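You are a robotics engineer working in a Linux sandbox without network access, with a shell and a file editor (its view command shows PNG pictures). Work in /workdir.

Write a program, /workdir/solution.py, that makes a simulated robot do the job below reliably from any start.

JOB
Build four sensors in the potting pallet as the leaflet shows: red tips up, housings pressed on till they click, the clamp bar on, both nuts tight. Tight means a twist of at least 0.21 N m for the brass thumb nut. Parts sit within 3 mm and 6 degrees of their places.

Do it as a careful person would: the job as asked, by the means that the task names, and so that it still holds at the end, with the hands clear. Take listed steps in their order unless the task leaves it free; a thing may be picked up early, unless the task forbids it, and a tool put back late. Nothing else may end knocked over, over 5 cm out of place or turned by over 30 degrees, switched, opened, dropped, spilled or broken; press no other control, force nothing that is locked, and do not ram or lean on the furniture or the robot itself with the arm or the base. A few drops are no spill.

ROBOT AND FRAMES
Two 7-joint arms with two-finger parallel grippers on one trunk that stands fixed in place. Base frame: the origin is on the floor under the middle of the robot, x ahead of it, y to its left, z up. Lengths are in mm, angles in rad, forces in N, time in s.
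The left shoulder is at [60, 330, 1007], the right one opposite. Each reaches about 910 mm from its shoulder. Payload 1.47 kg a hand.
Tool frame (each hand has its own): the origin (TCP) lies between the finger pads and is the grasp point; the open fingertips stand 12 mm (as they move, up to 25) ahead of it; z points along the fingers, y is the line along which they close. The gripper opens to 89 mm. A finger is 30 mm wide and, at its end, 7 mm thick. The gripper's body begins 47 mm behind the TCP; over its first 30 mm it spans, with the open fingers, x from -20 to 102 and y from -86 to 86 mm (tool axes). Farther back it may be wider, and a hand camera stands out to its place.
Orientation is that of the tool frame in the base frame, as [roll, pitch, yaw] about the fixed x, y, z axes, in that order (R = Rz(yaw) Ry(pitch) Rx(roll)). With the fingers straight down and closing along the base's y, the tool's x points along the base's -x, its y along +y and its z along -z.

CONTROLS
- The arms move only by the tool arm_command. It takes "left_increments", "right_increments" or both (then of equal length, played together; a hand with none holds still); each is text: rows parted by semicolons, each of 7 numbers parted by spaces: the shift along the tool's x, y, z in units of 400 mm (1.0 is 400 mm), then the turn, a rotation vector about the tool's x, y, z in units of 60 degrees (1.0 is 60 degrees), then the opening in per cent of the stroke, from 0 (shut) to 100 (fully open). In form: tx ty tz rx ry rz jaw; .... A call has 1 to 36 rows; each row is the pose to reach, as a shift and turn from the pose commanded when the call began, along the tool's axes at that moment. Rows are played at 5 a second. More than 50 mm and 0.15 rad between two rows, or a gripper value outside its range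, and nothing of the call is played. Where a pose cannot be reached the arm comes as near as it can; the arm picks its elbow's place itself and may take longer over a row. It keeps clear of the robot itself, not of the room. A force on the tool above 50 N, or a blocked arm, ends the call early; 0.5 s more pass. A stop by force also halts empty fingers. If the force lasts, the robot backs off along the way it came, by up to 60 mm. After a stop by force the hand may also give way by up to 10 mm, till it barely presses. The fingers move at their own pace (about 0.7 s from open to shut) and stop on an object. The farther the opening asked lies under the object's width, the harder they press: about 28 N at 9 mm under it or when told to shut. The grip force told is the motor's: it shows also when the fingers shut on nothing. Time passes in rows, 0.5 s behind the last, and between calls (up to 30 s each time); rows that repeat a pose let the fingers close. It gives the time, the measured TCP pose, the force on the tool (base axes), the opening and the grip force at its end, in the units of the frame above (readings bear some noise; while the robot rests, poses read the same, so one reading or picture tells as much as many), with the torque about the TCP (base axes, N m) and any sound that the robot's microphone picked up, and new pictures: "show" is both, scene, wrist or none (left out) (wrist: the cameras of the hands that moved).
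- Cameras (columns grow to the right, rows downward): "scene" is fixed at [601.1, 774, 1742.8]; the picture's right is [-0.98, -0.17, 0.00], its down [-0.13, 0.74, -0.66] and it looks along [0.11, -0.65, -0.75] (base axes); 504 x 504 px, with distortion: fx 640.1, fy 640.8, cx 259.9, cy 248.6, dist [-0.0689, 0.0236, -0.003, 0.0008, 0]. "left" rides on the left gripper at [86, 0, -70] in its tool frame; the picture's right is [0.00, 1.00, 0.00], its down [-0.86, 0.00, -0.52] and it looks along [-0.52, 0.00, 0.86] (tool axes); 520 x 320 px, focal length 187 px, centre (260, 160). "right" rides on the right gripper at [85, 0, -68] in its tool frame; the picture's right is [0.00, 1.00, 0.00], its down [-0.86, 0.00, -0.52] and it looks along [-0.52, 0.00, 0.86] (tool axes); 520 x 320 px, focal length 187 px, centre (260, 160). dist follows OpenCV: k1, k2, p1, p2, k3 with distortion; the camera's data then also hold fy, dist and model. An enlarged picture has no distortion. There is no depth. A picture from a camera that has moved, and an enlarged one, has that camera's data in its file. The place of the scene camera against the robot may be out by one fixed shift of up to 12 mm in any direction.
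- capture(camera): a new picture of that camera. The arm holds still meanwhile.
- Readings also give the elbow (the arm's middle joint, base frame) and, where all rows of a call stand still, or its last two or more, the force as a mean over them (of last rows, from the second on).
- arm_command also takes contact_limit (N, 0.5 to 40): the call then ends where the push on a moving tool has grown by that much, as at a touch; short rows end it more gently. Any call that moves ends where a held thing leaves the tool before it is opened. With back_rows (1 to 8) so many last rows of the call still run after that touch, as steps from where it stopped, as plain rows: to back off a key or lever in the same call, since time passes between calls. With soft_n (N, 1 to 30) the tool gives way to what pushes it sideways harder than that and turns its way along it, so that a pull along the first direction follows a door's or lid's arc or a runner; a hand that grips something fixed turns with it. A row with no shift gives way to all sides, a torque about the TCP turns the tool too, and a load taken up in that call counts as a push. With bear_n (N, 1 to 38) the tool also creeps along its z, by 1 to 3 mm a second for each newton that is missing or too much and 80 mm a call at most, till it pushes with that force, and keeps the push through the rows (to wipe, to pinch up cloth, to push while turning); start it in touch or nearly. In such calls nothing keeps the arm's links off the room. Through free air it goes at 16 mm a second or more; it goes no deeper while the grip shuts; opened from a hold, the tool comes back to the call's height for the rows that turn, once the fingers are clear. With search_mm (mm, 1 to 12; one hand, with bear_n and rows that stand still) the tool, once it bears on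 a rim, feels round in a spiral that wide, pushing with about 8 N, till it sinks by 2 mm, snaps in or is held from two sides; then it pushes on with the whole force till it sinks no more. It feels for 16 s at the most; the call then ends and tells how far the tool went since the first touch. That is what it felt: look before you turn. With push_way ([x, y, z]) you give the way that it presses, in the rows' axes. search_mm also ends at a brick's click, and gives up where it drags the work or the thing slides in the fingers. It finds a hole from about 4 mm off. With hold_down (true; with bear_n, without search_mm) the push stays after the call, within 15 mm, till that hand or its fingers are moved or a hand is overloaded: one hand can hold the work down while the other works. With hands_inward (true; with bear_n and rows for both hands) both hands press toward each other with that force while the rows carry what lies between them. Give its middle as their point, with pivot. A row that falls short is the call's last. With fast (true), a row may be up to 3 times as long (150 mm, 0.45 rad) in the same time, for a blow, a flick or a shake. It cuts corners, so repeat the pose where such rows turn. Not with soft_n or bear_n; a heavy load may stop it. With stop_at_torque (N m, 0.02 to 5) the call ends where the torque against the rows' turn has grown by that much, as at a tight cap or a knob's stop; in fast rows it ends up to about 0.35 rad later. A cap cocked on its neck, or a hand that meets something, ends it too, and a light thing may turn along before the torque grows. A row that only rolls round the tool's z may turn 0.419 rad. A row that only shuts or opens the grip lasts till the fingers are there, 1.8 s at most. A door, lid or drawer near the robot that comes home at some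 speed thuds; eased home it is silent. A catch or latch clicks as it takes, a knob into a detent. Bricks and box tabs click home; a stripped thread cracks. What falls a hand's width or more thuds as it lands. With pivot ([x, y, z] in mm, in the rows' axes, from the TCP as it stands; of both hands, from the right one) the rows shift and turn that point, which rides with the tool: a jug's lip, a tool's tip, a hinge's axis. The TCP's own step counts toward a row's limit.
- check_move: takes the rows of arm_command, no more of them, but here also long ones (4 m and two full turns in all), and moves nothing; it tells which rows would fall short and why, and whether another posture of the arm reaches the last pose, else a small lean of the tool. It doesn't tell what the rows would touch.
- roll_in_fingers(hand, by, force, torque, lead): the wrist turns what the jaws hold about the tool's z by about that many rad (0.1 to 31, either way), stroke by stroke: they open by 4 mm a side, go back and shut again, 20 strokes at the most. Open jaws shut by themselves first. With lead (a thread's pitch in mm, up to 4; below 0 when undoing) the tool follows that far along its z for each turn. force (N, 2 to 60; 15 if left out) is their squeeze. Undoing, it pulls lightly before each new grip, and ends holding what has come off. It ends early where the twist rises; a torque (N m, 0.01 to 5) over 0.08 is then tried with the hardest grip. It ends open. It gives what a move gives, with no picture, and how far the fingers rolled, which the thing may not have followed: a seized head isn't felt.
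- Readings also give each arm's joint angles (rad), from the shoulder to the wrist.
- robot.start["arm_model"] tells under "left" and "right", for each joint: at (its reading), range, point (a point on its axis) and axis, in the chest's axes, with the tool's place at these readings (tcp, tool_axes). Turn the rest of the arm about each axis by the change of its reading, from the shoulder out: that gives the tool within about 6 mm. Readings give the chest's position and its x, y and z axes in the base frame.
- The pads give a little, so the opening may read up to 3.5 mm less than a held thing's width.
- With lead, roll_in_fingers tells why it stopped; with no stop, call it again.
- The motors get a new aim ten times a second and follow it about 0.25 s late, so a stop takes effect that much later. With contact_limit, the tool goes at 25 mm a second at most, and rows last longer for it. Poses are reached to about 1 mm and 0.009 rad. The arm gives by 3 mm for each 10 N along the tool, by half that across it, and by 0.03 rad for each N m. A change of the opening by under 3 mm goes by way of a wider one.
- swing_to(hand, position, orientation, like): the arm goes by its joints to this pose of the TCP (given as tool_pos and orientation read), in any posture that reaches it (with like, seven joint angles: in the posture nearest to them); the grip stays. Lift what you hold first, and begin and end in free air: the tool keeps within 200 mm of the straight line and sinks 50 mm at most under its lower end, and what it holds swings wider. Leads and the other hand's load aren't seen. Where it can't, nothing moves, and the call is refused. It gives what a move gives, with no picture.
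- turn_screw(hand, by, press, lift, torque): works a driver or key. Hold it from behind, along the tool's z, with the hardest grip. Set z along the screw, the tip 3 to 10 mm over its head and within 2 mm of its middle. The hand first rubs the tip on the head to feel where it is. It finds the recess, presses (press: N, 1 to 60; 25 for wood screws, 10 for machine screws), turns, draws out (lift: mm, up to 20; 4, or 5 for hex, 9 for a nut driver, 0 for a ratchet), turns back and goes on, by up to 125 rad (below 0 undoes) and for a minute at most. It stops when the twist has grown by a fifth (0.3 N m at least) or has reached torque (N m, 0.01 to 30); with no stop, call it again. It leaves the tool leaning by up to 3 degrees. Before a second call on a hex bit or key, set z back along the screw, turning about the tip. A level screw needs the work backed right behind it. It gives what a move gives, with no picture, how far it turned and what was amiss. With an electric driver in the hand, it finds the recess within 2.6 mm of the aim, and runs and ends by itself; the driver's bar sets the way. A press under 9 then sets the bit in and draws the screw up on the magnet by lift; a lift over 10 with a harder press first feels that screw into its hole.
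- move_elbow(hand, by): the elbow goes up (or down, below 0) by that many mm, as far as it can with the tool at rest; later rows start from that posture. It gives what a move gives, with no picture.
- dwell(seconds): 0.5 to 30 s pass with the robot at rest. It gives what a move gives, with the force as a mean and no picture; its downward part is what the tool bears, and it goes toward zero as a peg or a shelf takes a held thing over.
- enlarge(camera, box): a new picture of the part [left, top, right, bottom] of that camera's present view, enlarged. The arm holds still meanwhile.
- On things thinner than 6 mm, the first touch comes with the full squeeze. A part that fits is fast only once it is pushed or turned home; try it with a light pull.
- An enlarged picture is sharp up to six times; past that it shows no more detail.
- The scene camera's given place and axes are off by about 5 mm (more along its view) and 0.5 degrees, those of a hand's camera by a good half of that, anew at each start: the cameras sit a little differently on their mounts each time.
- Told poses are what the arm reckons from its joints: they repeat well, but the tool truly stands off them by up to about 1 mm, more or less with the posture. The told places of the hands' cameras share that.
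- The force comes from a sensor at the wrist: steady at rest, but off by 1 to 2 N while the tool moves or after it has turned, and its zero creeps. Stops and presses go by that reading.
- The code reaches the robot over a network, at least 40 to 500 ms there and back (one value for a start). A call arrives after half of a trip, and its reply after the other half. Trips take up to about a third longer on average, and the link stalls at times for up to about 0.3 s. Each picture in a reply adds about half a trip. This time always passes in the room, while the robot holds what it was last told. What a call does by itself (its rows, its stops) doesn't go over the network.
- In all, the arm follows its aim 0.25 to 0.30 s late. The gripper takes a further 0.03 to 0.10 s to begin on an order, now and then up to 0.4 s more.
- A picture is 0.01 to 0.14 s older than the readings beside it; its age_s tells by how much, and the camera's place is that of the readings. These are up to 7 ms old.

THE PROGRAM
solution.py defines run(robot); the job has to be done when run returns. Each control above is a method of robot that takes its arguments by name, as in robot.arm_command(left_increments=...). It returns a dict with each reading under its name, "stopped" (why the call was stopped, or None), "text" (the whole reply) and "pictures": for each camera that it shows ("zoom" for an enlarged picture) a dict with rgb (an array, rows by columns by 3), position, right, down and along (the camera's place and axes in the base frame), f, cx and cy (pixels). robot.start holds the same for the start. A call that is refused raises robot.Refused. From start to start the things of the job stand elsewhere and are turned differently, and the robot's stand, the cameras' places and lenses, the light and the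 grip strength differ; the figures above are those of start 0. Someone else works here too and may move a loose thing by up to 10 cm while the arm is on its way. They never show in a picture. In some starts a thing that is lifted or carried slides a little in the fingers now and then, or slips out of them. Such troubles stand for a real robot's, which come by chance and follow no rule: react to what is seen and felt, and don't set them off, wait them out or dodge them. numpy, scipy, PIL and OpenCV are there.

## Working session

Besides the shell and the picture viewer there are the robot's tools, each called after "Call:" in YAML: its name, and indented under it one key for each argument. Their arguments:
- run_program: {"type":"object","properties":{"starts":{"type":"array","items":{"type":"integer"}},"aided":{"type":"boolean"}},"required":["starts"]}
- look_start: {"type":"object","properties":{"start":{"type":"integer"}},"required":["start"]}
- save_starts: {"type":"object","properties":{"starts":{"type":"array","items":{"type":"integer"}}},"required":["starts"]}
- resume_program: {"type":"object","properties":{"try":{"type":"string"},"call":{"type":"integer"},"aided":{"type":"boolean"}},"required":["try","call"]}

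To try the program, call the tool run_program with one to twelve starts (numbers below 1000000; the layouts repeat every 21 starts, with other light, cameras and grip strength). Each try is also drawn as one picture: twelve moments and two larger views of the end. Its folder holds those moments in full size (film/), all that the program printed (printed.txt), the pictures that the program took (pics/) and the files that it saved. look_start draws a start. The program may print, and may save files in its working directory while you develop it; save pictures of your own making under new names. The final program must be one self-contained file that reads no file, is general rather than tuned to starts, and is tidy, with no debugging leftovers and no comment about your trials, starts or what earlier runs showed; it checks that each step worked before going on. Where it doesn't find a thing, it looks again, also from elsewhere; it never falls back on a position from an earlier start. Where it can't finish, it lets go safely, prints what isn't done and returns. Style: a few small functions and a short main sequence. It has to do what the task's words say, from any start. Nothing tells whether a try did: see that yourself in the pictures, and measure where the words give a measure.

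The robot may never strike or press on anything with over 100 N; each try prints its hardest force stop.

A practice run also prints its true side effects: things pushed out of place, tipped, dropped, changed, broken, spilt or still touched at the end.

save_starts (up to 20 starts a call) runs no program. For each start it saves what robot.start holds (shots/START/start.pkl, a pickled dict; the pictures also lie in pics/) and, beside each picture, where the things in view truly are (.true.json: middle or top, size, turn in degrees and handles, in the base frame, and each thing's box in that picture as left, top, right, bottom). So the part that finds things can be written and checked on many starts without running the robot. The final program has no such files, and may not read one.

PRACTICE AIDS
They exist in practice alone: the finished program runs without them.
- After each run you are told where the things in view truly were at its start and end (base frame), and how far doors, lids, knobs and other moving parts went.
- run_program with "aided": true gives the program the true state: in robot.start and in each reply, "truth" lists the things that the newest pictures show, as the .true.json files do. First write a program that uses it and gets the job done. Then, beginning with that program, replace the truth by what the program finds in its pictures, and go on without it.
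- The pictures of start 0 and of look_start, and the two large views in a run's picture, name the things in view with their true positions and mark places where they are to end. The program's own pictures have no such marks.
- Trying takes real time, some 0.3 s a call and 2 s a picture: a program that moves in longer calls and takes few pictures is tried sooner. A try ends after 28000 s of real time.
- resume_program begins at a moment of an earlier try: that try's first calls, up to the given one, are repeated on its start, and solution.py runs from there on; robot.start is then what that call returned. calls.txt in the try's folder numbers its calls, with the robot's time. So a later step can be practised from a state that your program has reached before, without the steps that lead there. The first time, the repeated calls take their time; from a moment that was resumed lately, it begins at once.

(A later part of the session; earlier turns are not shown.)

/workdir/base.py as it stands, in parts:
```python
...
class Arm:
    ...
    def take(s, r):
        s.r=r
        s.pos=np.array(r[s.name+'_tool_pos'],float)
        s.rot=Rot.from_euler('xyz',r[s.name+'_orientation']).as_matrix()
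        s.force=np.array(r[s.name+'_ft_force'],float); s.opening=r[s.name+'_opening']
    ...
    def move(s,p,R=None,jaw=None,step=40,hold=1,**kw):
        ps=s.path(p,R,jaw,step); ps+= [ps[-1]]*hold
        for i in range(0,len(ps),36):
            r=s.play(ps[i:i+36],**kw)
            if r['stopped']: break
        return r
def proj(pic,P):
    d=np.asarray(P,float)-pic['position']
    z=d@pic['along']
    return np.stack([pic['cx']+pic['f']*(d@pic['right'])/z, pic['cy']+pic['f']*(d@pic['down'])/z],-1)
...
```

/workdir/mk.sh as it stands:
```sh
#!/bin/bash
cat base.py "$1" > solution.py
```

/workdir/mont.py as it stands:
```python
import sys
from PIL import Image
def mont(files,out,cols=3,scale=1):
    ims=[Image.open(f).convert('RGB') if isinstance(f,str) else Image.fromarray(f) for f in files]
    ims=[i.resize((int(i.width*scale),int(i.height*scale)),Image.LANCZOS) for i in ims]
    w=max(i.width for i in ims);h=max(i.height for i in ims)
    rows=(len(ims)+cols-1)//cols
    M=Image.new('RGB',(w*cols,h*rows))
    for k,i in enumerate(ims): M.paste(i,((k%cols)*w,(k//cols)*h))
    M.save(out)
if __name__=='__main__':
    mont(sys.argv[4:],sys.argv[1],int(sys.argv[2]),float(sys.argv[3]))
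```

```bash
cd /workdir; ls runs/002_start0 runs/002_start0/pics; cat runs/002_start0/calls.txt | cut -c1-200; head -70 runs/002_start0/printed.txt | cut -c1-400
```

```text
runs/002_start0:
calls.txt
film
film.png
pics
printed.txt
solution.py

runs/002_start0/pics:
000_left.json
000_left.png
000_right.json
000_right.png
000_scene.json
000_scene.png
002_left.json
002_left.png
002_scene.json
002_scene.png
003_zoom.json
003_zoom.png
004_zoom.json
004_zoom.png
005_zoom.json
005_zoom.png
006_zoom.json
006_zoom.png
007_zoom.json
007_zoom.png
008_left.json
008_left.png
009_left.json
009_left.png
012_right.json
012_right.png
012_scene.json
012_scene.png
1 3.7 s arm_command
2 6.8 s arm_command
3 7.0 s enlarge
4 7.1 s enlarge
5 7.2 s enlarge
6 7.3 s enlarge
7 7.4 s enlarge
8 9.1 s arm_command
9 11.4 s arm_command
10 15.2 s arm_command
11 16.9 s arm_command
clock: 3.7
left_tool_pos: [600.3, 299.9, 1059.1]
left_orientation: [3.14, 0.0, -3.142]
left_ft_force: [0.0, -0.2, 0.0]
left_wrist_torque: [0.03, -0.01, 0.0]
left_opening: 88.8
left_finger_force: 0.1
left_joint angles: [0.695, 0.286, -0.768, 1.501, 0.199, 1.435, 3.063]
left_elbow: [174.9, 282.0, 1276.9]
right_tool_pos: [350.8, -605.0, 1038.7]
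right_orientation: [-3.141, -0.002, -3.141]
right_ft_force: [-0.2, -0.1, -0.2]
right_wrist_torque: [0.02, -0.02, 0.0]
right_opening: 88.8
right_finger_force: 0.0
right_joint angles: [-0.646, -0.267, -0.098, 2.11, -0.026, 1.299, 2.409]
right_elbow: [35.0, -318.1, 1303.1]
left joints allow a turn about the tool's z of: [6.283, 0.0]
chest position: [-0.0, -0.2, 1007.1]
chest axes: [[1.0, -0.0001, 0.0], [0.0001, 1.0, 0.0], [0.0, 0.0, 1.0]]
clock: 6.8
left_tool_pos: [734.1, 100.5, 1032.5]
left_orientation: [3.138, 0.304, 3.138]
left_ft_force: [0.3, -0.8, -0.1]
left_wrist_torque: [0.12, 0.04, 0.03]
left_opening: 88.8
left_finger_force: 0.0
left_joint angles: [0.899, 1.302, -1.906, 0.935, 1.566, 1.695, 3.058]
left_elbow: [272.0, 143.0, 1102.2]
left hand out of reach, approached as far as the arm can: row 7 (row 7: joint 7 at its end (1 is at the shoulder); short by 11.0 mm and 0.017 rad)
right_tool_pos: [351.1, -604.7, 1038.6]
right_orientation: [-3.141, -0.002, -3.141]
right_ft_force: [0.0, 0.1, -0.2]
right_wrist_torque: [-0.01, 0.0, 0.0]
right_opening: 88.8
right_finger_force: 0.0
right_joint angles: [-0.646, -0.267, -0.098, 2.11, -0.026, 1.299, 2.409]
right_elbow: [36.0, -318.0, 1303.0]
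left joints allow a turn about the tool's z of: [6.109, 0.0]
chest position: [-0.0, -0.2, 1007.1]
chest axes: [[1.0, 0.0, 0.0], [0.0, 1.0, 0.0], [0.0, 0.0, 1.0]]
1.23 times; it has an f, cx and cy of its own
{'position': array([ 631.5,  101.1, 1074. ]), 'right': array([9.0e-04, 1.0e+00, 3.8e-03]), 'down': array([ 0.663 , -0.0035,  0.7485]), 'along': array([ 0.7485,  0.0019, -0.663 ]), 'f': 230.5, 'cx': 260.0, 'cy': 196.9, 'age_s': 0.03, 'rgb': (320, 520, 3)}
2.46 times; it has an f, cx and cy of its own
{'position': array([ 631.5,  101.1, 1074. ]), 'right': array([9.0e-04, 1.0e+00, 3.9e-03]), 'down': array([ 0.6631, -0.0035,  0.7485]), 'along': array([ 0.7485,  0.0019, -0.6631]), 'f': 461.0, 'cx': 420.0, 'cy': 295.4, 'age_s': 0.041, 'rgb': (320, 520, 3)}
2.46 times; it has an f, cx and cy of its own
{'position': array([ 631.5,  101.1, 1074. ]), 'right': array([0.001, 1.   , 0.004]), 'down': array([ 0.6631, -0.0036,  0.7485]), 'along': array([ 0.7485,  0.002 , -0.6631]), 'f': 461.0, 'cx': 100.0, 'cy': 295.4, 'age_s': 0.051, 'rgb': (320, 520, 3)}
2.46 times; it has an f, cx and cy of its own
{'position': array([ 631.5,  101.1, 1074. ]), 'right': array([0.001 , 1.    , 0.0041]), 'down': array([ 0.6631, -0.0037,  0.7485]), 'along': array([ 0.7485,  0.002 , -0.6631]), 'f': 461.0, 'cx': 420.0, 'cy': 49.2, 'age_s': 0.028, 'rgb': (320, 520, 3)}
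2.46 times; it has an f, cx and cy of its own
{'position': array([ 631.5,  101.1, 1074. ]), 'right': array([0.001 , 1.    , 0.0041]), 'down': array([ 0.6631, -0.0037,  0.7485]), 'along': array([ 0.7485,  0.002 , -0.6631]), 'f': 461.0, 'cx': 100.0, 'cy': 49.2, 'age_s': 0.048, 'rgb': (320, 520, 3)}
clock: 9.1
left_tool_pos: [723.6, 98.6, 1013.1]
left_orientation: [3.142, 0.229, 3.131]
left_ft_force: [0.1, -0.7, -0.2]
left_wrist_torque: [0.1, 0.01, 0.02]
left_opening: 88.8
left_finger_force: 0.0
left_joint angles: [0.89, 1.3, -1.871, 0.92, 1.548, 1.742, 3.056]
left_elbow: [274.0, 145.9, 1100.0]
left hand out of reach, approached as far as the arm can: row 1 (row 1: joint 7 at its end (1 is at the shoulder); short by 10.0 mm and 0.035 rad)
right_tool_pos: [351.1, -604.7, 1038.6]
right_orientation: [-3.141, -0.002, -3.141]
right_ft_force: [-0.1, 0.0, 0.0]
right_wrist_torque: [0.0, -0.02, 0.0]
right_opening: 88.8
right_finger_force: 0.0
right_joint angles: [-0.646, -0.267, -0.098, 2.11, -0.026, 1.299, 2.409]
right_elbow: [36.0, -318.0, 1303.0]
left joints allow a turn about the tool's z of: [6.109, 0.0]
```

```bash
cd /workdir; P=runs/002_start0/pics; python3 mont.py /tmp/m.png 2 1.3 $P/002_left.png $P/006_zoom.png $P/007_zoom.png $P/012_right.png
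```

```text
(no output)
```

View /tmp/m.png

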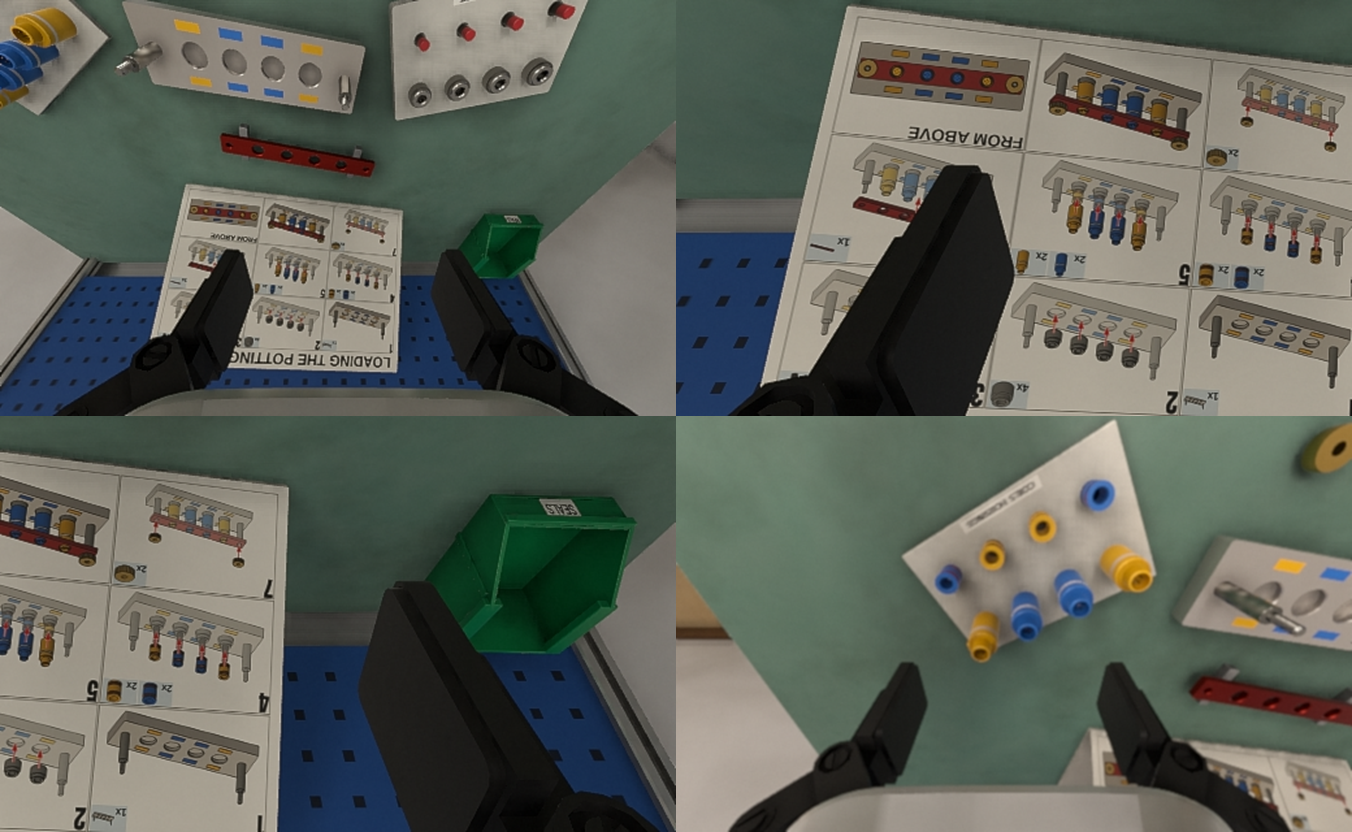

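```bash
cd /workdir; cat > kin.py <<'E'
import numpy as np, pickle
from scipy.spatial.transform import Rotation as Rot
from scipy.optimize import least_squares
S=pickle.load(open('/workdir/shots/0/start.pkl','rb'))
def fk(m,q,all=False):
    R=np.eye(3);t=np.zeros(3);pts=[];axs=[]
    for a,p,q0,qi in zip(m['axis'],m['point'],m['at'],q):
        a=np.array(a);a=a/np.linalg.norm(a);p=np.array(p)
        pts.append(R@p+t+[0,0,1007]);axs.append(R@a)
        Rj=Rot.from_rotvec(a*(qi-q0)).as_matrix()
        t=R@(p-Rj@p)+t;R=R@Rj
    P=R@np.array(m['tcp'])+t+[0,0,1007]; Q=R@np.array(m['tool_axes']).T
    return (P,Q,np.array(pts),np.array(axs)) if all else (P,Q)
def ik(m,P,Q,q0):
    lo,hi=np.array(m['range']).T
    def f(q):
        p,R=fk(m,q)
        return np.r_[p-P,300*Rot.from_matrix(Q.T@R).as_rotvec(),0.05*(q-q0)]
    r=least_squares(f,np.clip(q0,lo+1e-3,hi-1e-3),bounds=(lo,hi))
    return r.x,np.linalg.norm(r.fun[:6])
E
python3 - <<'E'
from kin import *
np.set_printoptions(precision=2,suppress=True)
m=S['arm_model']['left']
print(fk(m,[0.89, 1.3, -1.871, 0.92, 1.548, 1.742, 3.056]))
for j4 in [-0.05,0,.1,.2,.3,.4,.5,.6,.8,1]:
    P,Q,pts,ax=fk(m,[0,1,0,j4,0,1,0],True); print(j4,np.linalg.norm(pts[4]-pts[0]))
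print(fk(m,[0,0,0,0,0,0,0],True))
E
grep -E "right_(tool|joint|orient)|right hand" runs/002_start0/printed.txt | tail -4
python3 - <<'E'
import json,numpy as np
for i in range(20):
    t=json.load(open(f'/workdir/shots/{i}/pics/000_scene.true.json'))['things']
    p=[x for x in t if x['name']=='potting pallet'][0]; b=[x for x in t if x['name']=='clamp bar'][0]
    a=np.radians(p['yaw']);u=-np.array([np.cos(a),np.sin(a)]);c=np.array(p['centre'][:2])
    sl=np.array([60,330]);sr=np.array([60,-330])
    a=np.radians(b['yaw']);ub=-np.array([np.cos(a),np.sin(a)]);cb=np.array(b['centre'][:2])
    n=np.linalg.norm
    print(i,'studs',int(n(c+105*u-sl)),int(n(c-105*u-sr)),'L nests',[int(n(c+k*u-sl)) for k in(57,19,-19,-57)],'R',[int(n(c+k*u-sr)) for k in(57,19,-19,-57)],'bar',int(n(cb-sl)),int(n(cb-sr)),'ends',int(n(cb+90*ub-sl)),int(n(cb-90*ub-sr)),
      'trays',int(max(n(np.array(x['centre'][:2])-sl) for x in t if x['name']=='sensor foot')),int(max(n(np.array(x['centre'][:2])-sr) for x in t if 'housing' in x['name'])))
E
```

```text
(array([ 723.39,   98.44, 1013.31]), array([[-0.97,  0.01,  0.23],
       [ 0.01,  1.  , -0.  ],
       [-0.23,  0.  , -0.97]]))
-0.05 632.5301975528338
0 635.928584264277
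0.1 641.5399248332266
0.2 645.559168237969
0.3 647.9760561606598
0.4 648.784422506232
0.5 647.9822053428948
0.6 645.5714509166959
0.8 635.9530243182256
1 620.0273286259495
(array([ -41.11,  330.14, 1889.29]), array([[-1.,  0., -0.],
       [-0., -1.,  0.],
       [-0.,  0.,  1.]]), array([[  60.  ,  330.  , 1007.  ],
       [  60.  ,  330.  , 1007.  ],
       [  60.01,  330.05, 1300.04],
       [ 112.5 ,  330.02, 1299.97],
       [  34.89,  329.99, 1642.43],
       [  34.89,  329.99, 1642.43],
       [ -41.11,  330.11, 1739.49]]), array([[ 0.,  0., -1.],
       [-0.,  1.,  0.],
       [ 0.,  0., -1.],
       [-0.,  1., -0.],
       [ 0., -0., -1.],
       [ 0.,  1., -0.],
       [ 0., -0., -1.]]))
right_joint angles: [-0.646, -0.267, -0.098, 2.11, -0.026, 1.299, 2.409]
right_tool_pos: [719.4, -291.0, 880.4]
right_orientation: [-3.14, 0.002, 3.142]
right_joint angles: [0.545, 0.922, -0.845, 1.178, 0.661, 1.309, 2.89]
0 studs 725 694 L nests [735, 744, 755, 768] R [783, 760, 738, 717] bar 856 886 ends 850 834 trays 715 697
1 studs 720 737 L nests [736, 752, 769, 787] R [800, 783, 767, 753] bar 896 859 ends 866 829 trays 722 598
2 studs 736 688 L nests [742, 749, 758, 769] R [785, 760, 737, 714] bar 845 874 ends 813 844 trays 710 698
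3 studs 727 697 L nests [733, 740, 748, 758] R [796, 771, 747, 724] bar 893 871 ends 856 849 trays 714 658
4 studs 719 740 L nests [739, 756, 775, 795] R [793, 778, 764, 752] bar 856 856 ends 825 825 trays 621 710
5 studs 730 724 L nests [745, 758, 773, 790] R [795, 776, 758, 742] bar 873 849 ends 835 826 trays 707 643
6 studs 720 703 L nests [729, 738, 749, 762] R [793, 770, 748, 727] bar 848 856 ends 824 819 trays 665 576
7 studs 698 713 L nests [715, 730, 746, 764] R [781, 762, 745, 730] bar 838 857 ends 822 813 trays 668 617
8 studs 671 730 L nests [698, 721, 745, 770] R [763, 752, 743, 736] bar 862 857 ends 841 817 trays 681 727
9 studs 678 682 L nests [698, 716, 736, 757] R [741, 725, 709, 696] bar 841 913 ends 773 929 trays 624 587
10 studs 698 682 L nests [707, 716, 728, 741] R [774, 750, 728, 707] bar 809 862 ends 783 826 trays 655 672
11 studs 724 684 L nests [732, 741, 751, 763] R [778, 754, 731, 709] bar 880 853 ends 842 831 trays 716 648
12 studs 694 723 L nests [715, 733, 753, 774] R [776, 761, 747, 735] bar 870 825 ends 834 799 trays 637 574
13 studs 708 741 L nests [730, 748, 768, 789] R [790, 776, 763, 752] bar 853 872 ends 823 841 trays 625 667
14 studs 697 672 L nests [710, 722, 736, 751] R [755, 734, 713, 694] bar 884 793 ends 860 755 trays 645 659
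15 studs 702 713 L nests [716, 730, 745, 762] R [787, 767, 749, 732] bar 865 830 ends 816 819 trays 715 667
16 studs 715 723 L nests [737, 755, 775, 797] R [772, 758, 745, 734] bar 840 867 ends 805 841 trays 694 656
17 studs 719 702 L nests [731, 743, 757, 772] R [781, 760, 741, 723] bar 870 870 ends 847 832 trays 734 711
18 studs 690 692 L nests [705, 718, 734, 751] R [768, 748, 729, 712] bar 890 828 ends 862 795 trays 713 675
19 studs 721 710 L nests [730, 740, 751, 765] R [797, 775, 753, 733] bar 889 839 ends 847 821 trays 721 617
```

```bash
cd /workdir; cat >> base.py <<'E'
def lean(az,tilt):
    c,s=np.cos(tilt),np.sin(tilt); ca,sa=np.cos(az),np.sin(az)
    return np.array([[c*ca,sa,s*ca],[c*sa,-ca,s*sa],[s,0,-c]])
def swing(a,p,R,like):
    r=a.robot.swing_to(hand=a.name,position=[float(v) for v in p],orientation=[float(v) for v in Rot.from_matrix(R).as_euler('xyz')],like=like)
    a.take(r); a.p=np.array(p,float); a.R=R; return r
def brief(a):
    t=[l for l in a.r['text'].split('\n') if 'reach' in l or 'stop' in l or 'sound' in l or 'hear' in l]
    print(a.name,a.r['clock'],a.pos,np.round(a.pos-a.p,1),np.round(np.degrees(Rot.from_matrix(a.rot@a.R.T).as_rotvec()),2),a.r[a.name+'_joint angles'],a.force,a.opening,t)
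def zoom(robot,cam,pic,P,k=4):
    u,v=proj(pic,P); H,W=pic['rgb'].shape[:2]; hw,hh=W/2/k,H/2/k
    u=min(max(u,hw),W-hw); v=min(max(v,hh),H-hh)
    return robot.enlarge(camera=cam,box=[int(round(x)) for x in (u-hw,v-hh,u+hw,v+hh)])['pictures']['zoom']
D=np.radians
E
python3 - <<'E'
from kin import *
from base import lean,D
np.set_printoptions(precision=2,suppress=True)
for h,s in (('left',1),('right',-1)):
    m=S['arm_model'][h]
    for P,az,t in (([560,300*s,1000],0,25),([730,0,800],-25*s,25),([850,0,780],-25*s,45)):
        print(h,P,ik(m,np.array(P),lean(D(az),D(t)),np.array([0,0.5,0,1.5,0,1.3,0])))
for i in range(20):
    s=pickle.load(open(f'shots/{i}/start.pkl','rb')); print(i,s['left_joint angles'],s['right_joint angles'])
E
```

```text
left [560, 300, 1000] (array([ 0.02, -0.19,  0.05,  2.31, -0.04,  0.59,  0.09]), np.float64(2.3312272908905032e-05))
left [730, 0, 800] (array([ 0.41,  0.89,  0.07,  1.37, -0.13,  0.44,  0.1 ]), np.float64(1.3275556048509348e-05))
left [850, 0, 780] (array([ 0.35,  1.35,  0.08,  0.78, -0.06,  0.22, -0.05]), np.float64(3.0414822359405454e-05))
right [560, -300, 1000] (array([ 0.02, -0.19,  0.04,  2.31, -0.04,  0.59,  0.09]), np.float64(2.329362957092983e-05))
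right [730, 0, 800] (array([ 0.41,  0.89,  0.07,  1.37, -0.13,  0.45,  0.1 ]), np.float64(1.3247624973810145e-05))
right [850, 0, 780] (array([ 0.35,  1.35,  0.08,  0.78, -0.06,  0.22, -0.05]), np.float64(3.056053353980227e-05))
0 [-0.911, -0.271, 0.145, 2.047, 0.038, 1.363, 2.363] [-0.646, -0.267, -0.098, 2.11, -0.026, 1.299, 2.409]
1 [0.674, -0.312, -0.251, 2.044, -0.077, 1.401, -2.695] [1.038, -0.433, -0.374, 2.084, -0.155, 1.466, -2.429]
2 [-0.911, -0.265, 0.147, 2.157, 0.038, 1.246, 2.363] [-0.679, -0.265, -0.065, 1.998, -0.016, 1.407, 2.405]
3 [-0.707, -0.248, -0.056, 2.218, -0.014, 1.171, 2.388] [-0.401, 0.15, -0.354, 1.801, 0.056, 1.201, 2.368]
4 [0.791, -0.192, -0.298, 1.993, -0.058, 1.332, -2.63] [1.37, -0.592, -0.766, 2.046, -0.396, 1.546, -2.436]
5 [-0.922, -0.267, 0.143, 1.977, 0.037, 1.429, 2.354] [1.424, -0.513, -0.817, 2.033, -0.368, 1.482, -2.431]
6 [1.618, -0.476, -1.197, 2.093, -0.466, 1.267, -2.531] [1.112, -0.52, -0.44, 2.122, -0.213, 1.499, -2.402]
7 [-0.71, -0.258, -0.054, 2.176, -0.014, 1.223, 2.384] [1.031, -0.475, -0.379, 2.124, -0.171, 1.463, -2.433]
8 [-0.934, -0.267, 0.14, 2.121, 0.038, 1.286, 2.334] [-0.632, 0.127, -0.101, 1.7, 0.014, 1.314, 2.407]
9 [1.211, -0.387, -0.848, 2.023, -0.293, 1.391, -2.686] [1.459, -0.298, -0.913, 2.152, -0.253, 1.185, -2.478]
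10 [1.691, -0.428, -1.255, 2.059, -0.429, 1.251, -2.534] [-0.675, 0.131, -0.058, 1.738, 0.007, 1.272, 2.405]
11 [-0.906, -0.269, 0.147, 2.114, 0.04, 1.293, 2.367] [-0.698, -0.264, -0.054, 1.97, -0.014, 1.433, 2.393]
12 [-0.695, -0.255, -0.054, 2.18, -0.014, 1.218, 2.396] [1.454, -0.328, -0.883, 2.077, -0.262, 1.286, -2.47]
13 [0.648, -0.393, -0.269, 2.114, -0.103, 1.408, -2.726] [-0.911, -0.265, 0.147, 2.15, 0.04, 1.253, 2.36]
14 [-0.688, -0.258, -0.056, 2.176, -0.016, 1.222, 2.407] [1.445, -0.401, -0.874, 2.105, -0.314, 1.316, -2.449]
15 [-0.92, -0.267, 0.143, 1.976, 0.037, 1.428, 2.354] [-0.641, -0.267, -0.094, 2.096, -0.026, 1.312, 2.417]
16 [-0.684, -0.26, -0.056, 2.169, -0.014, 1.23, 2.41] [1.307, -0.248, -1.002, 2.091, -0.225, 1.196, -2.737]
17 [2.091, -0.592, -1.607, 1.775, -0.604, 1.381, -2.534] [-0.918, 0.71, 1.491, 1.667, -0.714, 1.445, -2.485]
18 [-0.92, -0.269, 0.143, 2.007, 0.038, 1.401, 2.354] [-0.651, -0.269, -0.086, 2.065, -0.024, 1.342, 2.416]
19 [-0.695, -0.255, -0.056, 2.189, -0.014, 1.208, 2.398] [1.44, -0.499, -0.841, 2.066, -0.37, 1.433, -2.426]
```

```bash
cd /workdir; cat > e2.py <<'E'
def run(robot):
    L=Arm(robot,'left'); R=Arm(robot,'right')
    q=[0.02,-0.19,0.05,2.31,-0.04,0.59,0.09]
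    swing(L,[560,300,1000],lean(0,D(25)),q); brief(L)
    swing(R,[560,-300,1000],lean(0,D(25)),q); brief(R)
    r=robot.enlarge(camera='scene',box=[0,90,190,360])
    r=L.move([700,260,850],lean(0,D(25)),show='wrist'); brief(L); pic=r['pictures']['left']
    zoom(robot,'left',pic,[747,286,775],5); zoom(robot,'left',pic,[690,274,775],5); zoom(robot,'left',pic,[764,200,775],5)
    r=L.move([700,50,880],lean(D(-25),D(25)),show='wrist'); brief(L); pic=r['pictures']['left']
    zoom(robot,'left',pic,[733,20,760],4); zoom(robot,'left',pic,[716,-105,800],4); zoom(robot,'left',pic,[750,105,810],4);zoom(robot,'left',pic,[880,130,760],4)
    r=L.move([760,50,1000],lean(D(-10),D(70)),show='both'); brief(L); pic=r['pictures']['left']
    for b in ([130,0,260,80],[260,0,390,80],[130,70,260,150],[260,70,390,150]): robot.enlarge(camera='left',box=b)
    r=L.move([560,300,1000],lean(0,D(25)));brief(L)
    r=R.move([680,-280,860],lean(0,D(25)),show='wrist'); brief(R); pic=r['pictures']['right']
    zoom(robot,'right',pic,[736,-279,785],4); zoom(robot,'right',pic,[685,-307,765],5); zoom(robot,'right',pic,[642,-231,765],5);zoom(robot,'right',pic,[757,-318,785],4)
    r=R.move([600,-100,860],lean(0,D(25)),show='both'); brief(R); pic=r['pictures']['right']
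    zoom(robot,'right',pic,[620,-50,745],4);zoom(robot,'right',pic,[716,-105,800],3)
E
./mk.sh e2.py
```

```text
(no output)
```

Call:
run_program:
  starts: [0]

```text
start 0: the program ran to its end; ended at 22 s after 26 calls; force stops 0; side effects: none; picture: runs/003_start0/film.png
truly, at the start (base frame, mm): potting pallet middle [733.0, -1.0, 784.0], turned -99.0 degrees; sensor foot middle [738.0, 329.0, 772.0], turned -79.0 degrees; red-tipped core middle [681.0, 317.0, 765.0], turned -79.0 degrees; yellow coil middle [664.0, -269.0, 759.0], turned -61.0 degrees; sensor foot middle [747.0, 286.0, 772.0], turned -79.0 degrees; red-tipped core middle [690.0, 274.0, 765.0], turned -79.0 degrees; blue coil middle [642.0, -231.0, 759.0], turned -61.0 degrees; sensor foot middle [756.0, 243.0, 772.0], turned -79.0 degrees; red-tipped core middle [699.0, 231.0, 765.0], turned -79.0 degrees; blue coil middle [707.0, -346.0, 759.0], turned -61.0 degrees; sensor foot middle [764.0, 200.0, 772.0], turned -79.0 degrees; red-tipped core middle [708.0, 188.0, 765.0], turned -79.0 degrees; yellow coil middle [685.0, -307.0, 759.0], turned -61.0 degrees; clamp bar middle [866.0, 39.0, 756.0], turned -103.0 degrees; yellow sensor housing middle [757.0, -318.0, 773.0], turned -61.0 degrees; blue sensor housing middle [736.0, -279.0, 773.0], turned -61.0 degrees
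truly, at the end (base frame, mm): potting pallet middle [733.0, -1.0, 784.0], turned -99.0 degrees; sensor foot middle [738.0, 329.0, 772.0], turned -79.0 degrees; red-tipped core middle [681.0, 317.0, 765.0], turned -79.0 degrees; yellow coil middle [664.0, -269.0, 759.0], turned -61.0 degrees; sensor foot middle [747.0, 286.0, 772.0], turned -79.0 degrees; red-tipped core middle [690.0, 274.0, 765.0], turned -79.0 degrees; blue coil middle [642.0, -231.0, 759.0], turned -61.0 degrees; sensor foot middle [756.0, 243.0, 772.0], turned -79.0 degrees; red-tipped core middle [699.0, 231.0, 765.0], turned -79.0 degrees; blue coil middle [707.0, -346.0, 759.0], turned -61.0 degrees; sensor foot middle [764.0, 200.0, 772.0], turned -79.0 degrees; red-tipped core middle [708.0, 188.0, 765.0], turned -79.0 degrees; yellow coil middle [685.0, -307.0, 759.0], turned -61.0 degrees; clamp bar middle [866.0, 39.0, 756.0], turned -103.0 degrees; yellow sensor housing middle [757.0, -318.0, 773.0], turned -61.0 degrees; blue sensor housing middle [736.0, -279.0, 773.0], turned -61.0 degrees
left 3.4 [ 559.7  299.3 1000.2] [-0.3 -0.7  0.2] [ 0.02  0.08 -0.28] [0.01, -0.194, 0.058, 2.313, -0.028, 0.59, 0.082] [ -0.5   5.5 -11.8] 88.8 []
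right 6.8 [ 560.1 -299.9 1000.2] [0.1 0.1 0.2] [0.03 0.02 0.01] [0.014, -0.192, 0.052, 2.313, -0.033, 0.586, 0.091] [3.  0.3 4. ] 88.8 []
left 8.9 [699.9 260.1 849.6] [-0.1  0.1 -0.4] [-0.02 -0.1  -0.01] [0.075, 0.483, 0.035, 1.915, -0.194, 0.314, 0.274] [ -0.4   6.  -11.6] 88.8 []
left 11.5 [700.1  50.  879.9] [ 0.1  0.  -0.1] [ 0.11  0.03 -0.06] [0.225, 0.607, 0.218, 1.632, -0.215, 0.487, 0.108] [ -0.5   5.4 -11.4] 88.8 []
left 14.2 [ 760.   50. 1000.] [0. 0. 0.] [-0.05  0.11  0.07] [1.066, 0.789, -0.888, 1.798, -0.129, -0.407, 0.724] [ -2.8   4.4 -10.5] 88.8 []
left 17.6 [559.3 299.6 999.9] [-0.7 -0.4 -0.1] [-0.08  0.08 -0.21] [0.897, -0.276, -0.794, 2.3, -0.391, 0.63, 0.346] [ -0.3   5.6 -11.7] 88.8 []
right 19.4 [ 679.8 -280.2  860. ] [-0.2 -0.2  0. ] [-0.03  0.08 -0.13] [0.044, 0.403, 0.037, 2.007, -0.154, 0.3, 0.211] [2.8 0.3 4.1] 88.8 []
right 21.8 [ 600.  -100.   860.3] [0.  0.  0.3] [-0.03 -0.04 -0.13] [0.531, 0.321, -0.115, 2.105, -0.424, 0.347, 0.803] [2.9 0.3 3.9] 88.8 []
```

```bash
cd /workdir; P=runs/003_start0/pics; ls $P/*.png | xargs -n1 basename | tr '\n' ' '; python3 mont.py /tmp/m.png 3 1 $P/00[4-9]*.png $P/01[0-2]*.png; python3 mont.py /tmp/m2.png 3 1 $P/019*.png $P/02*right.png $P/02*zoom.png;
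```

```text
000_left.png 000_right.png 000_scene.png 004_zoom.png 005_left.png 006_zoom.png 007_zoom.png 008_zoom.png 009_left.png 010_zoom.png 011_zoom.png 012_zoom.png 014_zoom.png 015_left.png 015_scene.png 016_zoom.png 017_zoom.png 018_zoom.png 019_zoom.png 021_right.png 023_zoom.png 024_zoom.png 025_zoom.png 026_zoom.png 027_right.png 027_scene.png 028_zoom.png 029_zoom.png 
```

View /tmp/m.png

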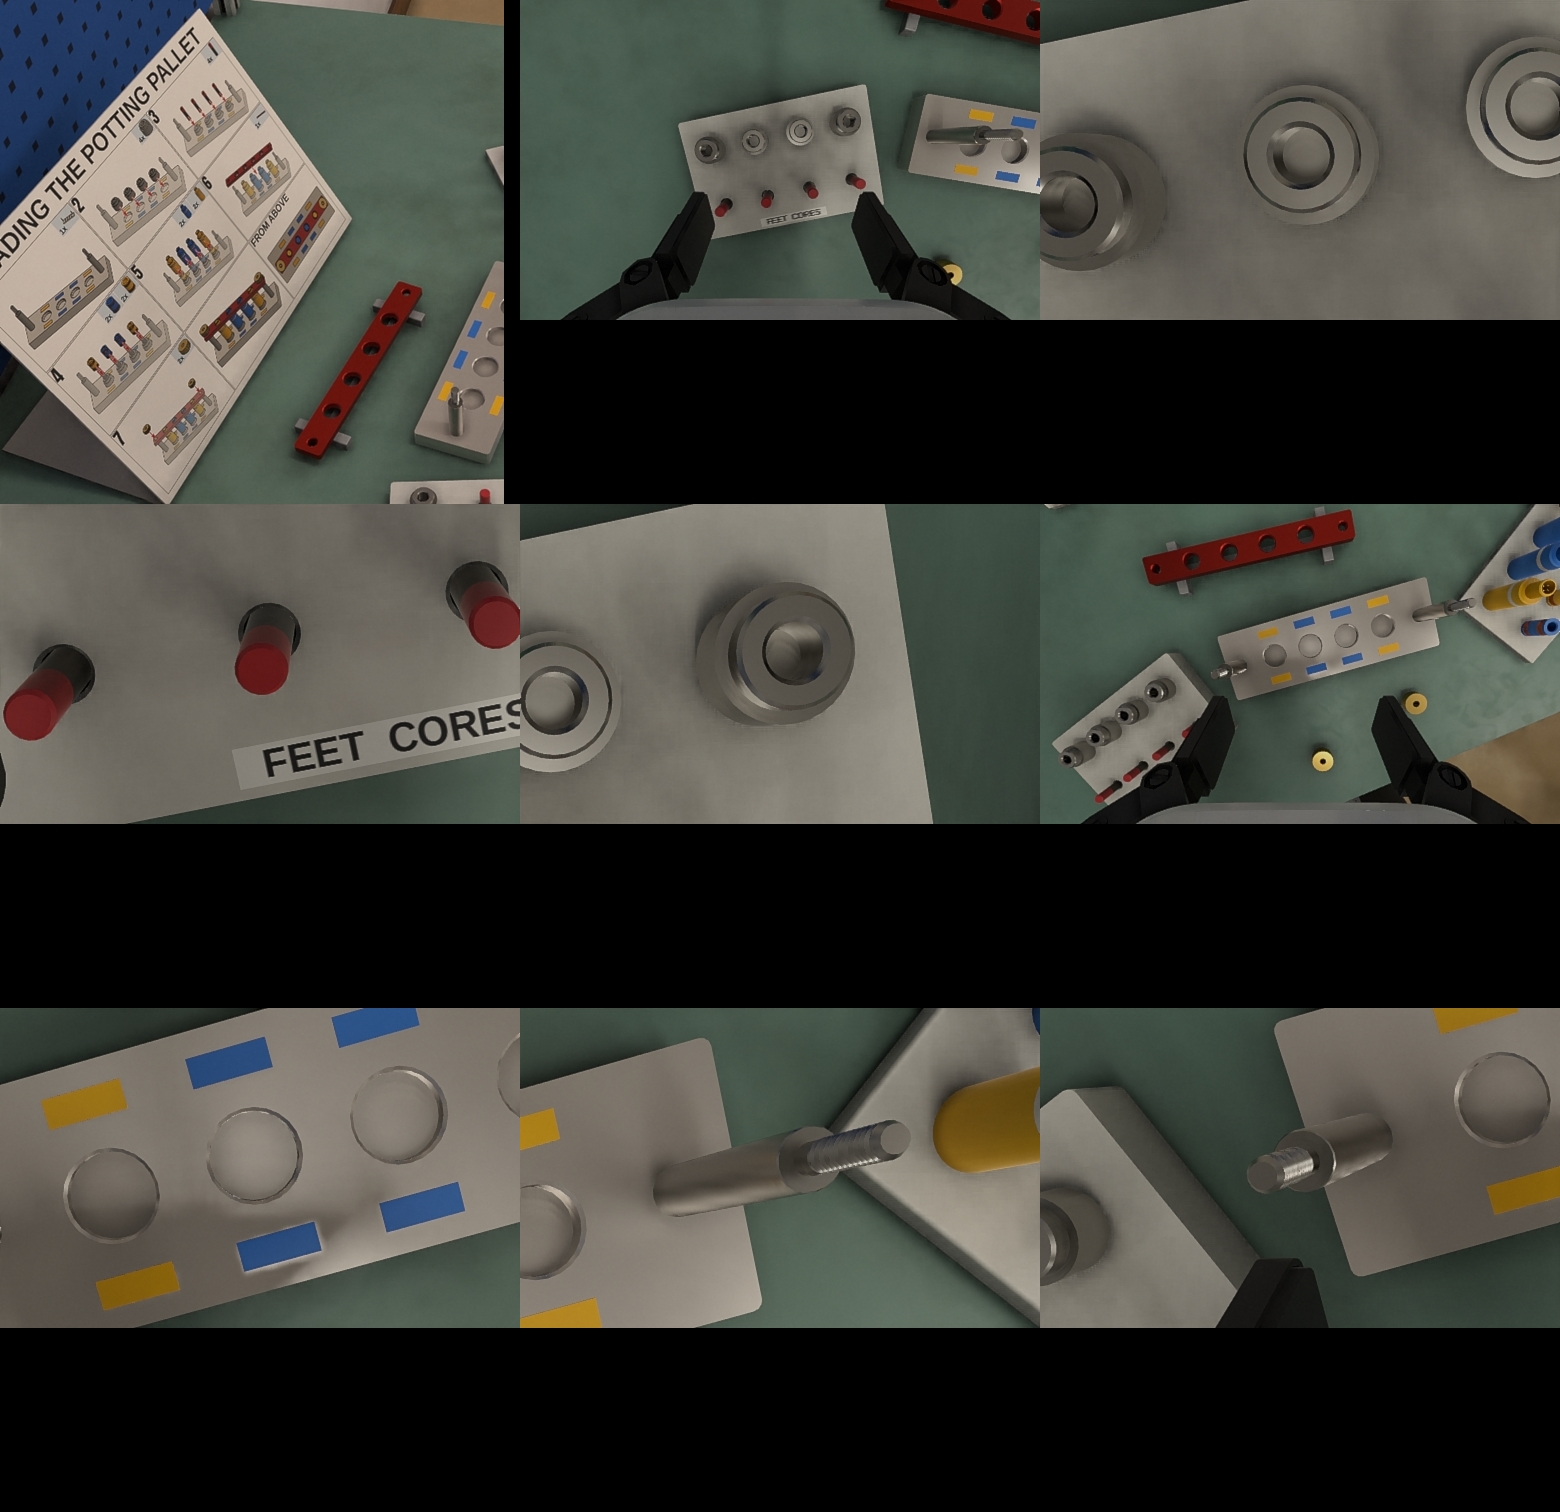

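View /tmp/m2.png

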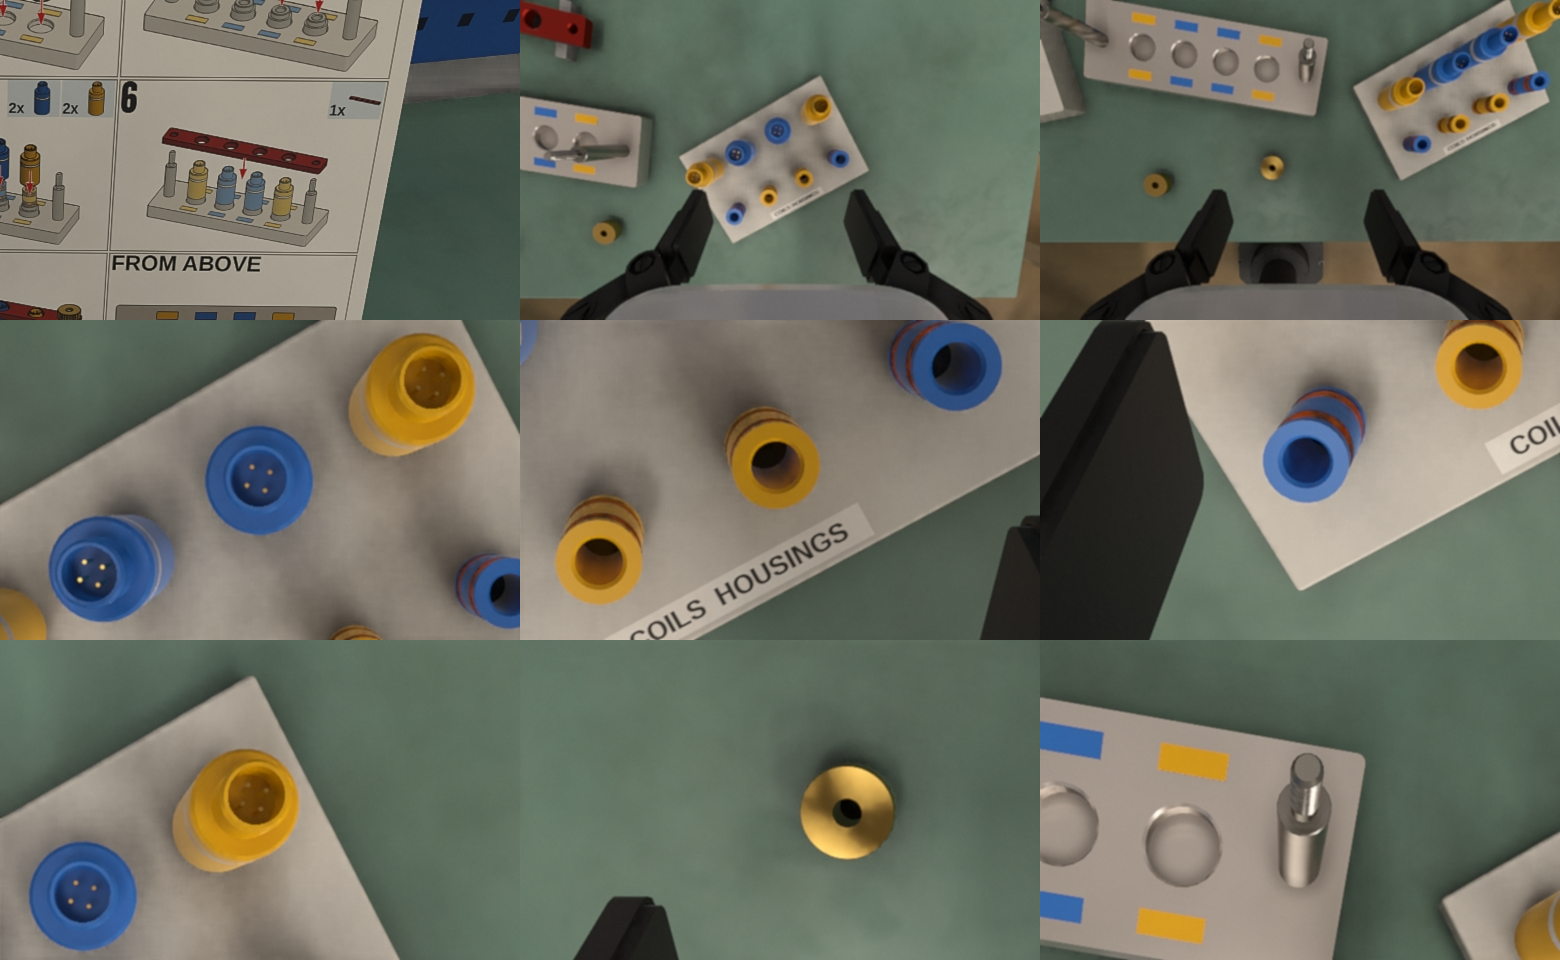

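```bash
cd /workdir; P=runs/003_start0/pics; python3 mont.py /tmp/m.png 2 1.2 $P/01[6-9]*.png
```

```text
(no output)
```

View /tmp/m.png

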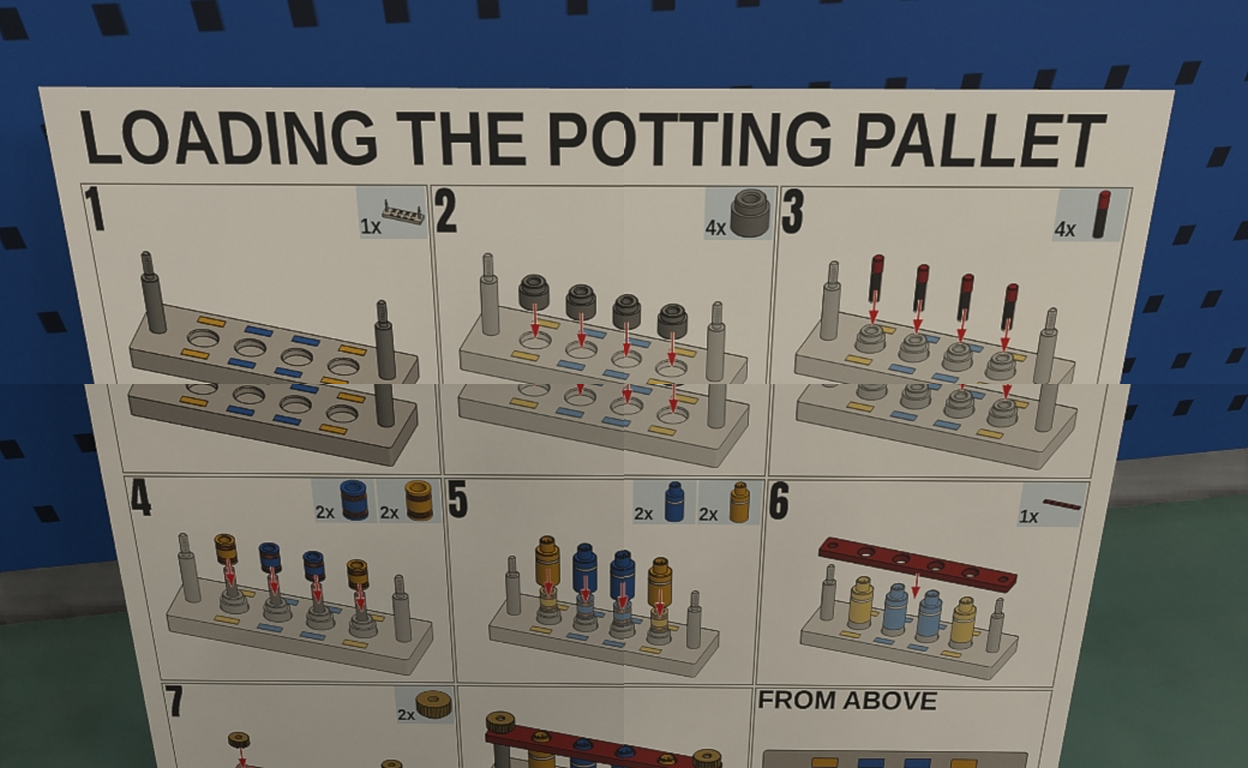

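```bash
cd /workdir; python3 - <<'E'
import pickle,numpy as np
from scipy.spatial.transform import Rotation as Rot
np.set_printoptions(precision=2,suppress=True,linewidth=200)
for i in range(20):
    s=pickle.load(open(f'shots/{i}/start.pkl','rb'))
    o=[]
    for h in('left','right'):
        p=s['pictures'][h];R=Rot.from_euler('xyz',s[h+'_orientation']).as_matrix()
        o.append(f"{R.T@(p['position']-s[h+'_tool_pos'])} {R.T@p['along']} {p['f']} {p['cx']} {p['cy']} {p.get('dist')} {p['rgb'].shape}")
    print(i,*o)
E
```

```text
0 [ 85.6    0.44 -70.6 ] [-0.52  0.    0.86] 187.3 260.0 160.0 None (320, 520, 3) [ 84.93  -0.59 -67.23] [-0.52  0.    0.86] 187.3 260.0 160.0 None (320, 520, 3)
1 [ 86.2   -1.11 -70.7 ] [-0.52 -0.    0.86] 187.3 260.0 160.0 None (320, 520, 3) [ 86.7    0.59 -69.2 ] [-0.52 -0.    0.86] 187.3 260.0 160.0 None (320, 520, 3)
2 [ 85.5    0.72 -70.6 ] [-0.52 -0.    0.86] 187.3 260.0 160.0 None (320, 520, 3) [ 85.86  -0.5  -69.27] [-0.52 -0.    0.86] 187.3 260.0 160.0 None (320, 520, 3)
3 [ 86.76   0.41 -70.77] [-0.52  0.    0.86] 187.3 260.0 160.0 None (320, 520, 3) [ 85.6    0.22 -69.7 ] [-0.52  0.    0.86] 187.3 260.0 160.0 None (320, 520, 3)
4 [ 85.7    0.74 -70.7 ] [-0.52 -0.    0.86] 187.3 260.0 160.0 None (320, 520, 3) [ 85.86  -0.63 -69.17] [-0.52 -0.    0.86] 187.3 260.0 160.0 None (320, 520, 3)
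5 [ 86.24   0.72 -70.53] [-0.52  0.    0.86] 187.3 260.0 160.0 None (320, 520, 3) [ 85.7   -0.16 -69.3 ] [-0.52  0.    0.86] 187.3 260.0 160.0 None (320, 520, 3)
6 [ 85.46  -0.02 -70.77] [-0.52 -0.    0.86] 187.3 260.0 160.0 None (320, 520, 3) [ 86.9   -0.68 -69.2 ] [-0.52  0.    0.86] 187.3 260.0 160.0 None (320, 520, 3)
7 [ 86.9   -0.08 -70.6 ] [-0.52 -0.    0.86] 187.3 260.0 160.0 None (320, 520, 3) [ 86.2    0.31 -69.5 ] [-0.52 -0.    0.86] 187.3 260.0 160.0 None (320, 520, 3)
8 [ 86.1   -0.71 -70.6 ] [-0.52  0.    0.86] 187.3 260.0 160.0 None (320, 520, 3) [ 86.8    0.09 -69.3 ] [-0.52  0.    0.86] 187.3 260.0 160.0 None (320, 520, 3)
9 [ 85.9   -0.79 -70.7 ] [-0.52 -0.    0.86] 187.3 260.0 160.0 None (320, 520, 3) [ 86.86   0.26 -69.27] [-0.52 -0.    0.86] 187.3 260.0 160.0 None (320, 520, 3)
10 [ 85.5    0.69 -70.7 ] [-0.52 -0.    0.86] 187.3 260.0 160.0 None (320, 520, 3) [ 86.    -0.56 -69.  ] [-0.52 -0.    0.86] 187.3 260.0 160.0 None (320, 520, 3)
11 [ 87.1    0.41 -70.6 ] [-0.52  0.    0.86] 187.3 260.0 160.0 None (320, 520, 3) [ 85.6    0.22 -69.5 ] [-0.52  0.    0.86] 187.3 260.0 160.0 None (320, 520, 3)
12 [ 85.95   0.98 -70.93] [-0.52 -0.    0.86] 187.3 260.0 160.0 None (320, 520, 3) [ 85.8   -0.66 -69.5 ] [-0.52 -0.    0.86] 187.3 260.0 160.0 None (320, 520, 3)
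13 [ 87.2   -0.05 -70.2 ] [-0.52 -0.    0.86] 187.3 260.0 160.0 None (320, 520, 3) [ 86.     0.28 -69.4 ] [-0.52 -0.    0.86] 187.3 260.0 160.0 None (320, 520, 3)
14 [ 87.2   -0.71 -70.8 ] [-0.52 -0.    0.86] 187.3 260.0 160.0 None (320, 520, 3) [ 87.04   0.61 -68.73] [-0.52 -0.    0.86] 187.3 260.0 160.0 None (320, 520, 3)
15 [ 86.    -0.82 -70.4 ] [-0.52  0.    0.86] 187.3 260.0 160.0 None (320, 520, 3) [ 86.5    0.41 -69.5 ] [-0.52  0.    0.85] 187.3 260.0 160.0 None (320, 520, 3)
16 [ 87.4   -0.62 -70.5 ] [-0.52 -0.    0.86] 187.3 260.0 160.0 None (320, 520, 3) [ 86.4   0.7 -69.4] [-0.52 -0.    0.86] 187.3 260.0 160.0 None (320, 520, 3)
17 [ 85.46   0.91 -70.77] [-0.52  0.    0.86] 187.3 260.0 160.0 None (320, 520, 3) [ 86.1   -0.58 -69.  ] [-0.52  0.    0.86] 187.3 260.0 160.0 None (320, 520, 3)
18 [ 87.     0.79 -70.9 ] [-0.52 -0.    0.86] 187.3 260.0 160.0 None (320, 520, 3) [ 85.4    0.16 -69.2 ] [-0.52 -0.    0.86] 187.3 260.0 160.0 None (320, 520, 3)
19 [ 85.46  -0.34 -70.67] [-0.52 -0.    0.86] 187.3 260.0 160.0 None (320, 520, 3) [ 86.86  -0.38 -69.37] [-0.52  0.    0.86] 187.3 260.0 160.0 None (320, 520, 3)
```

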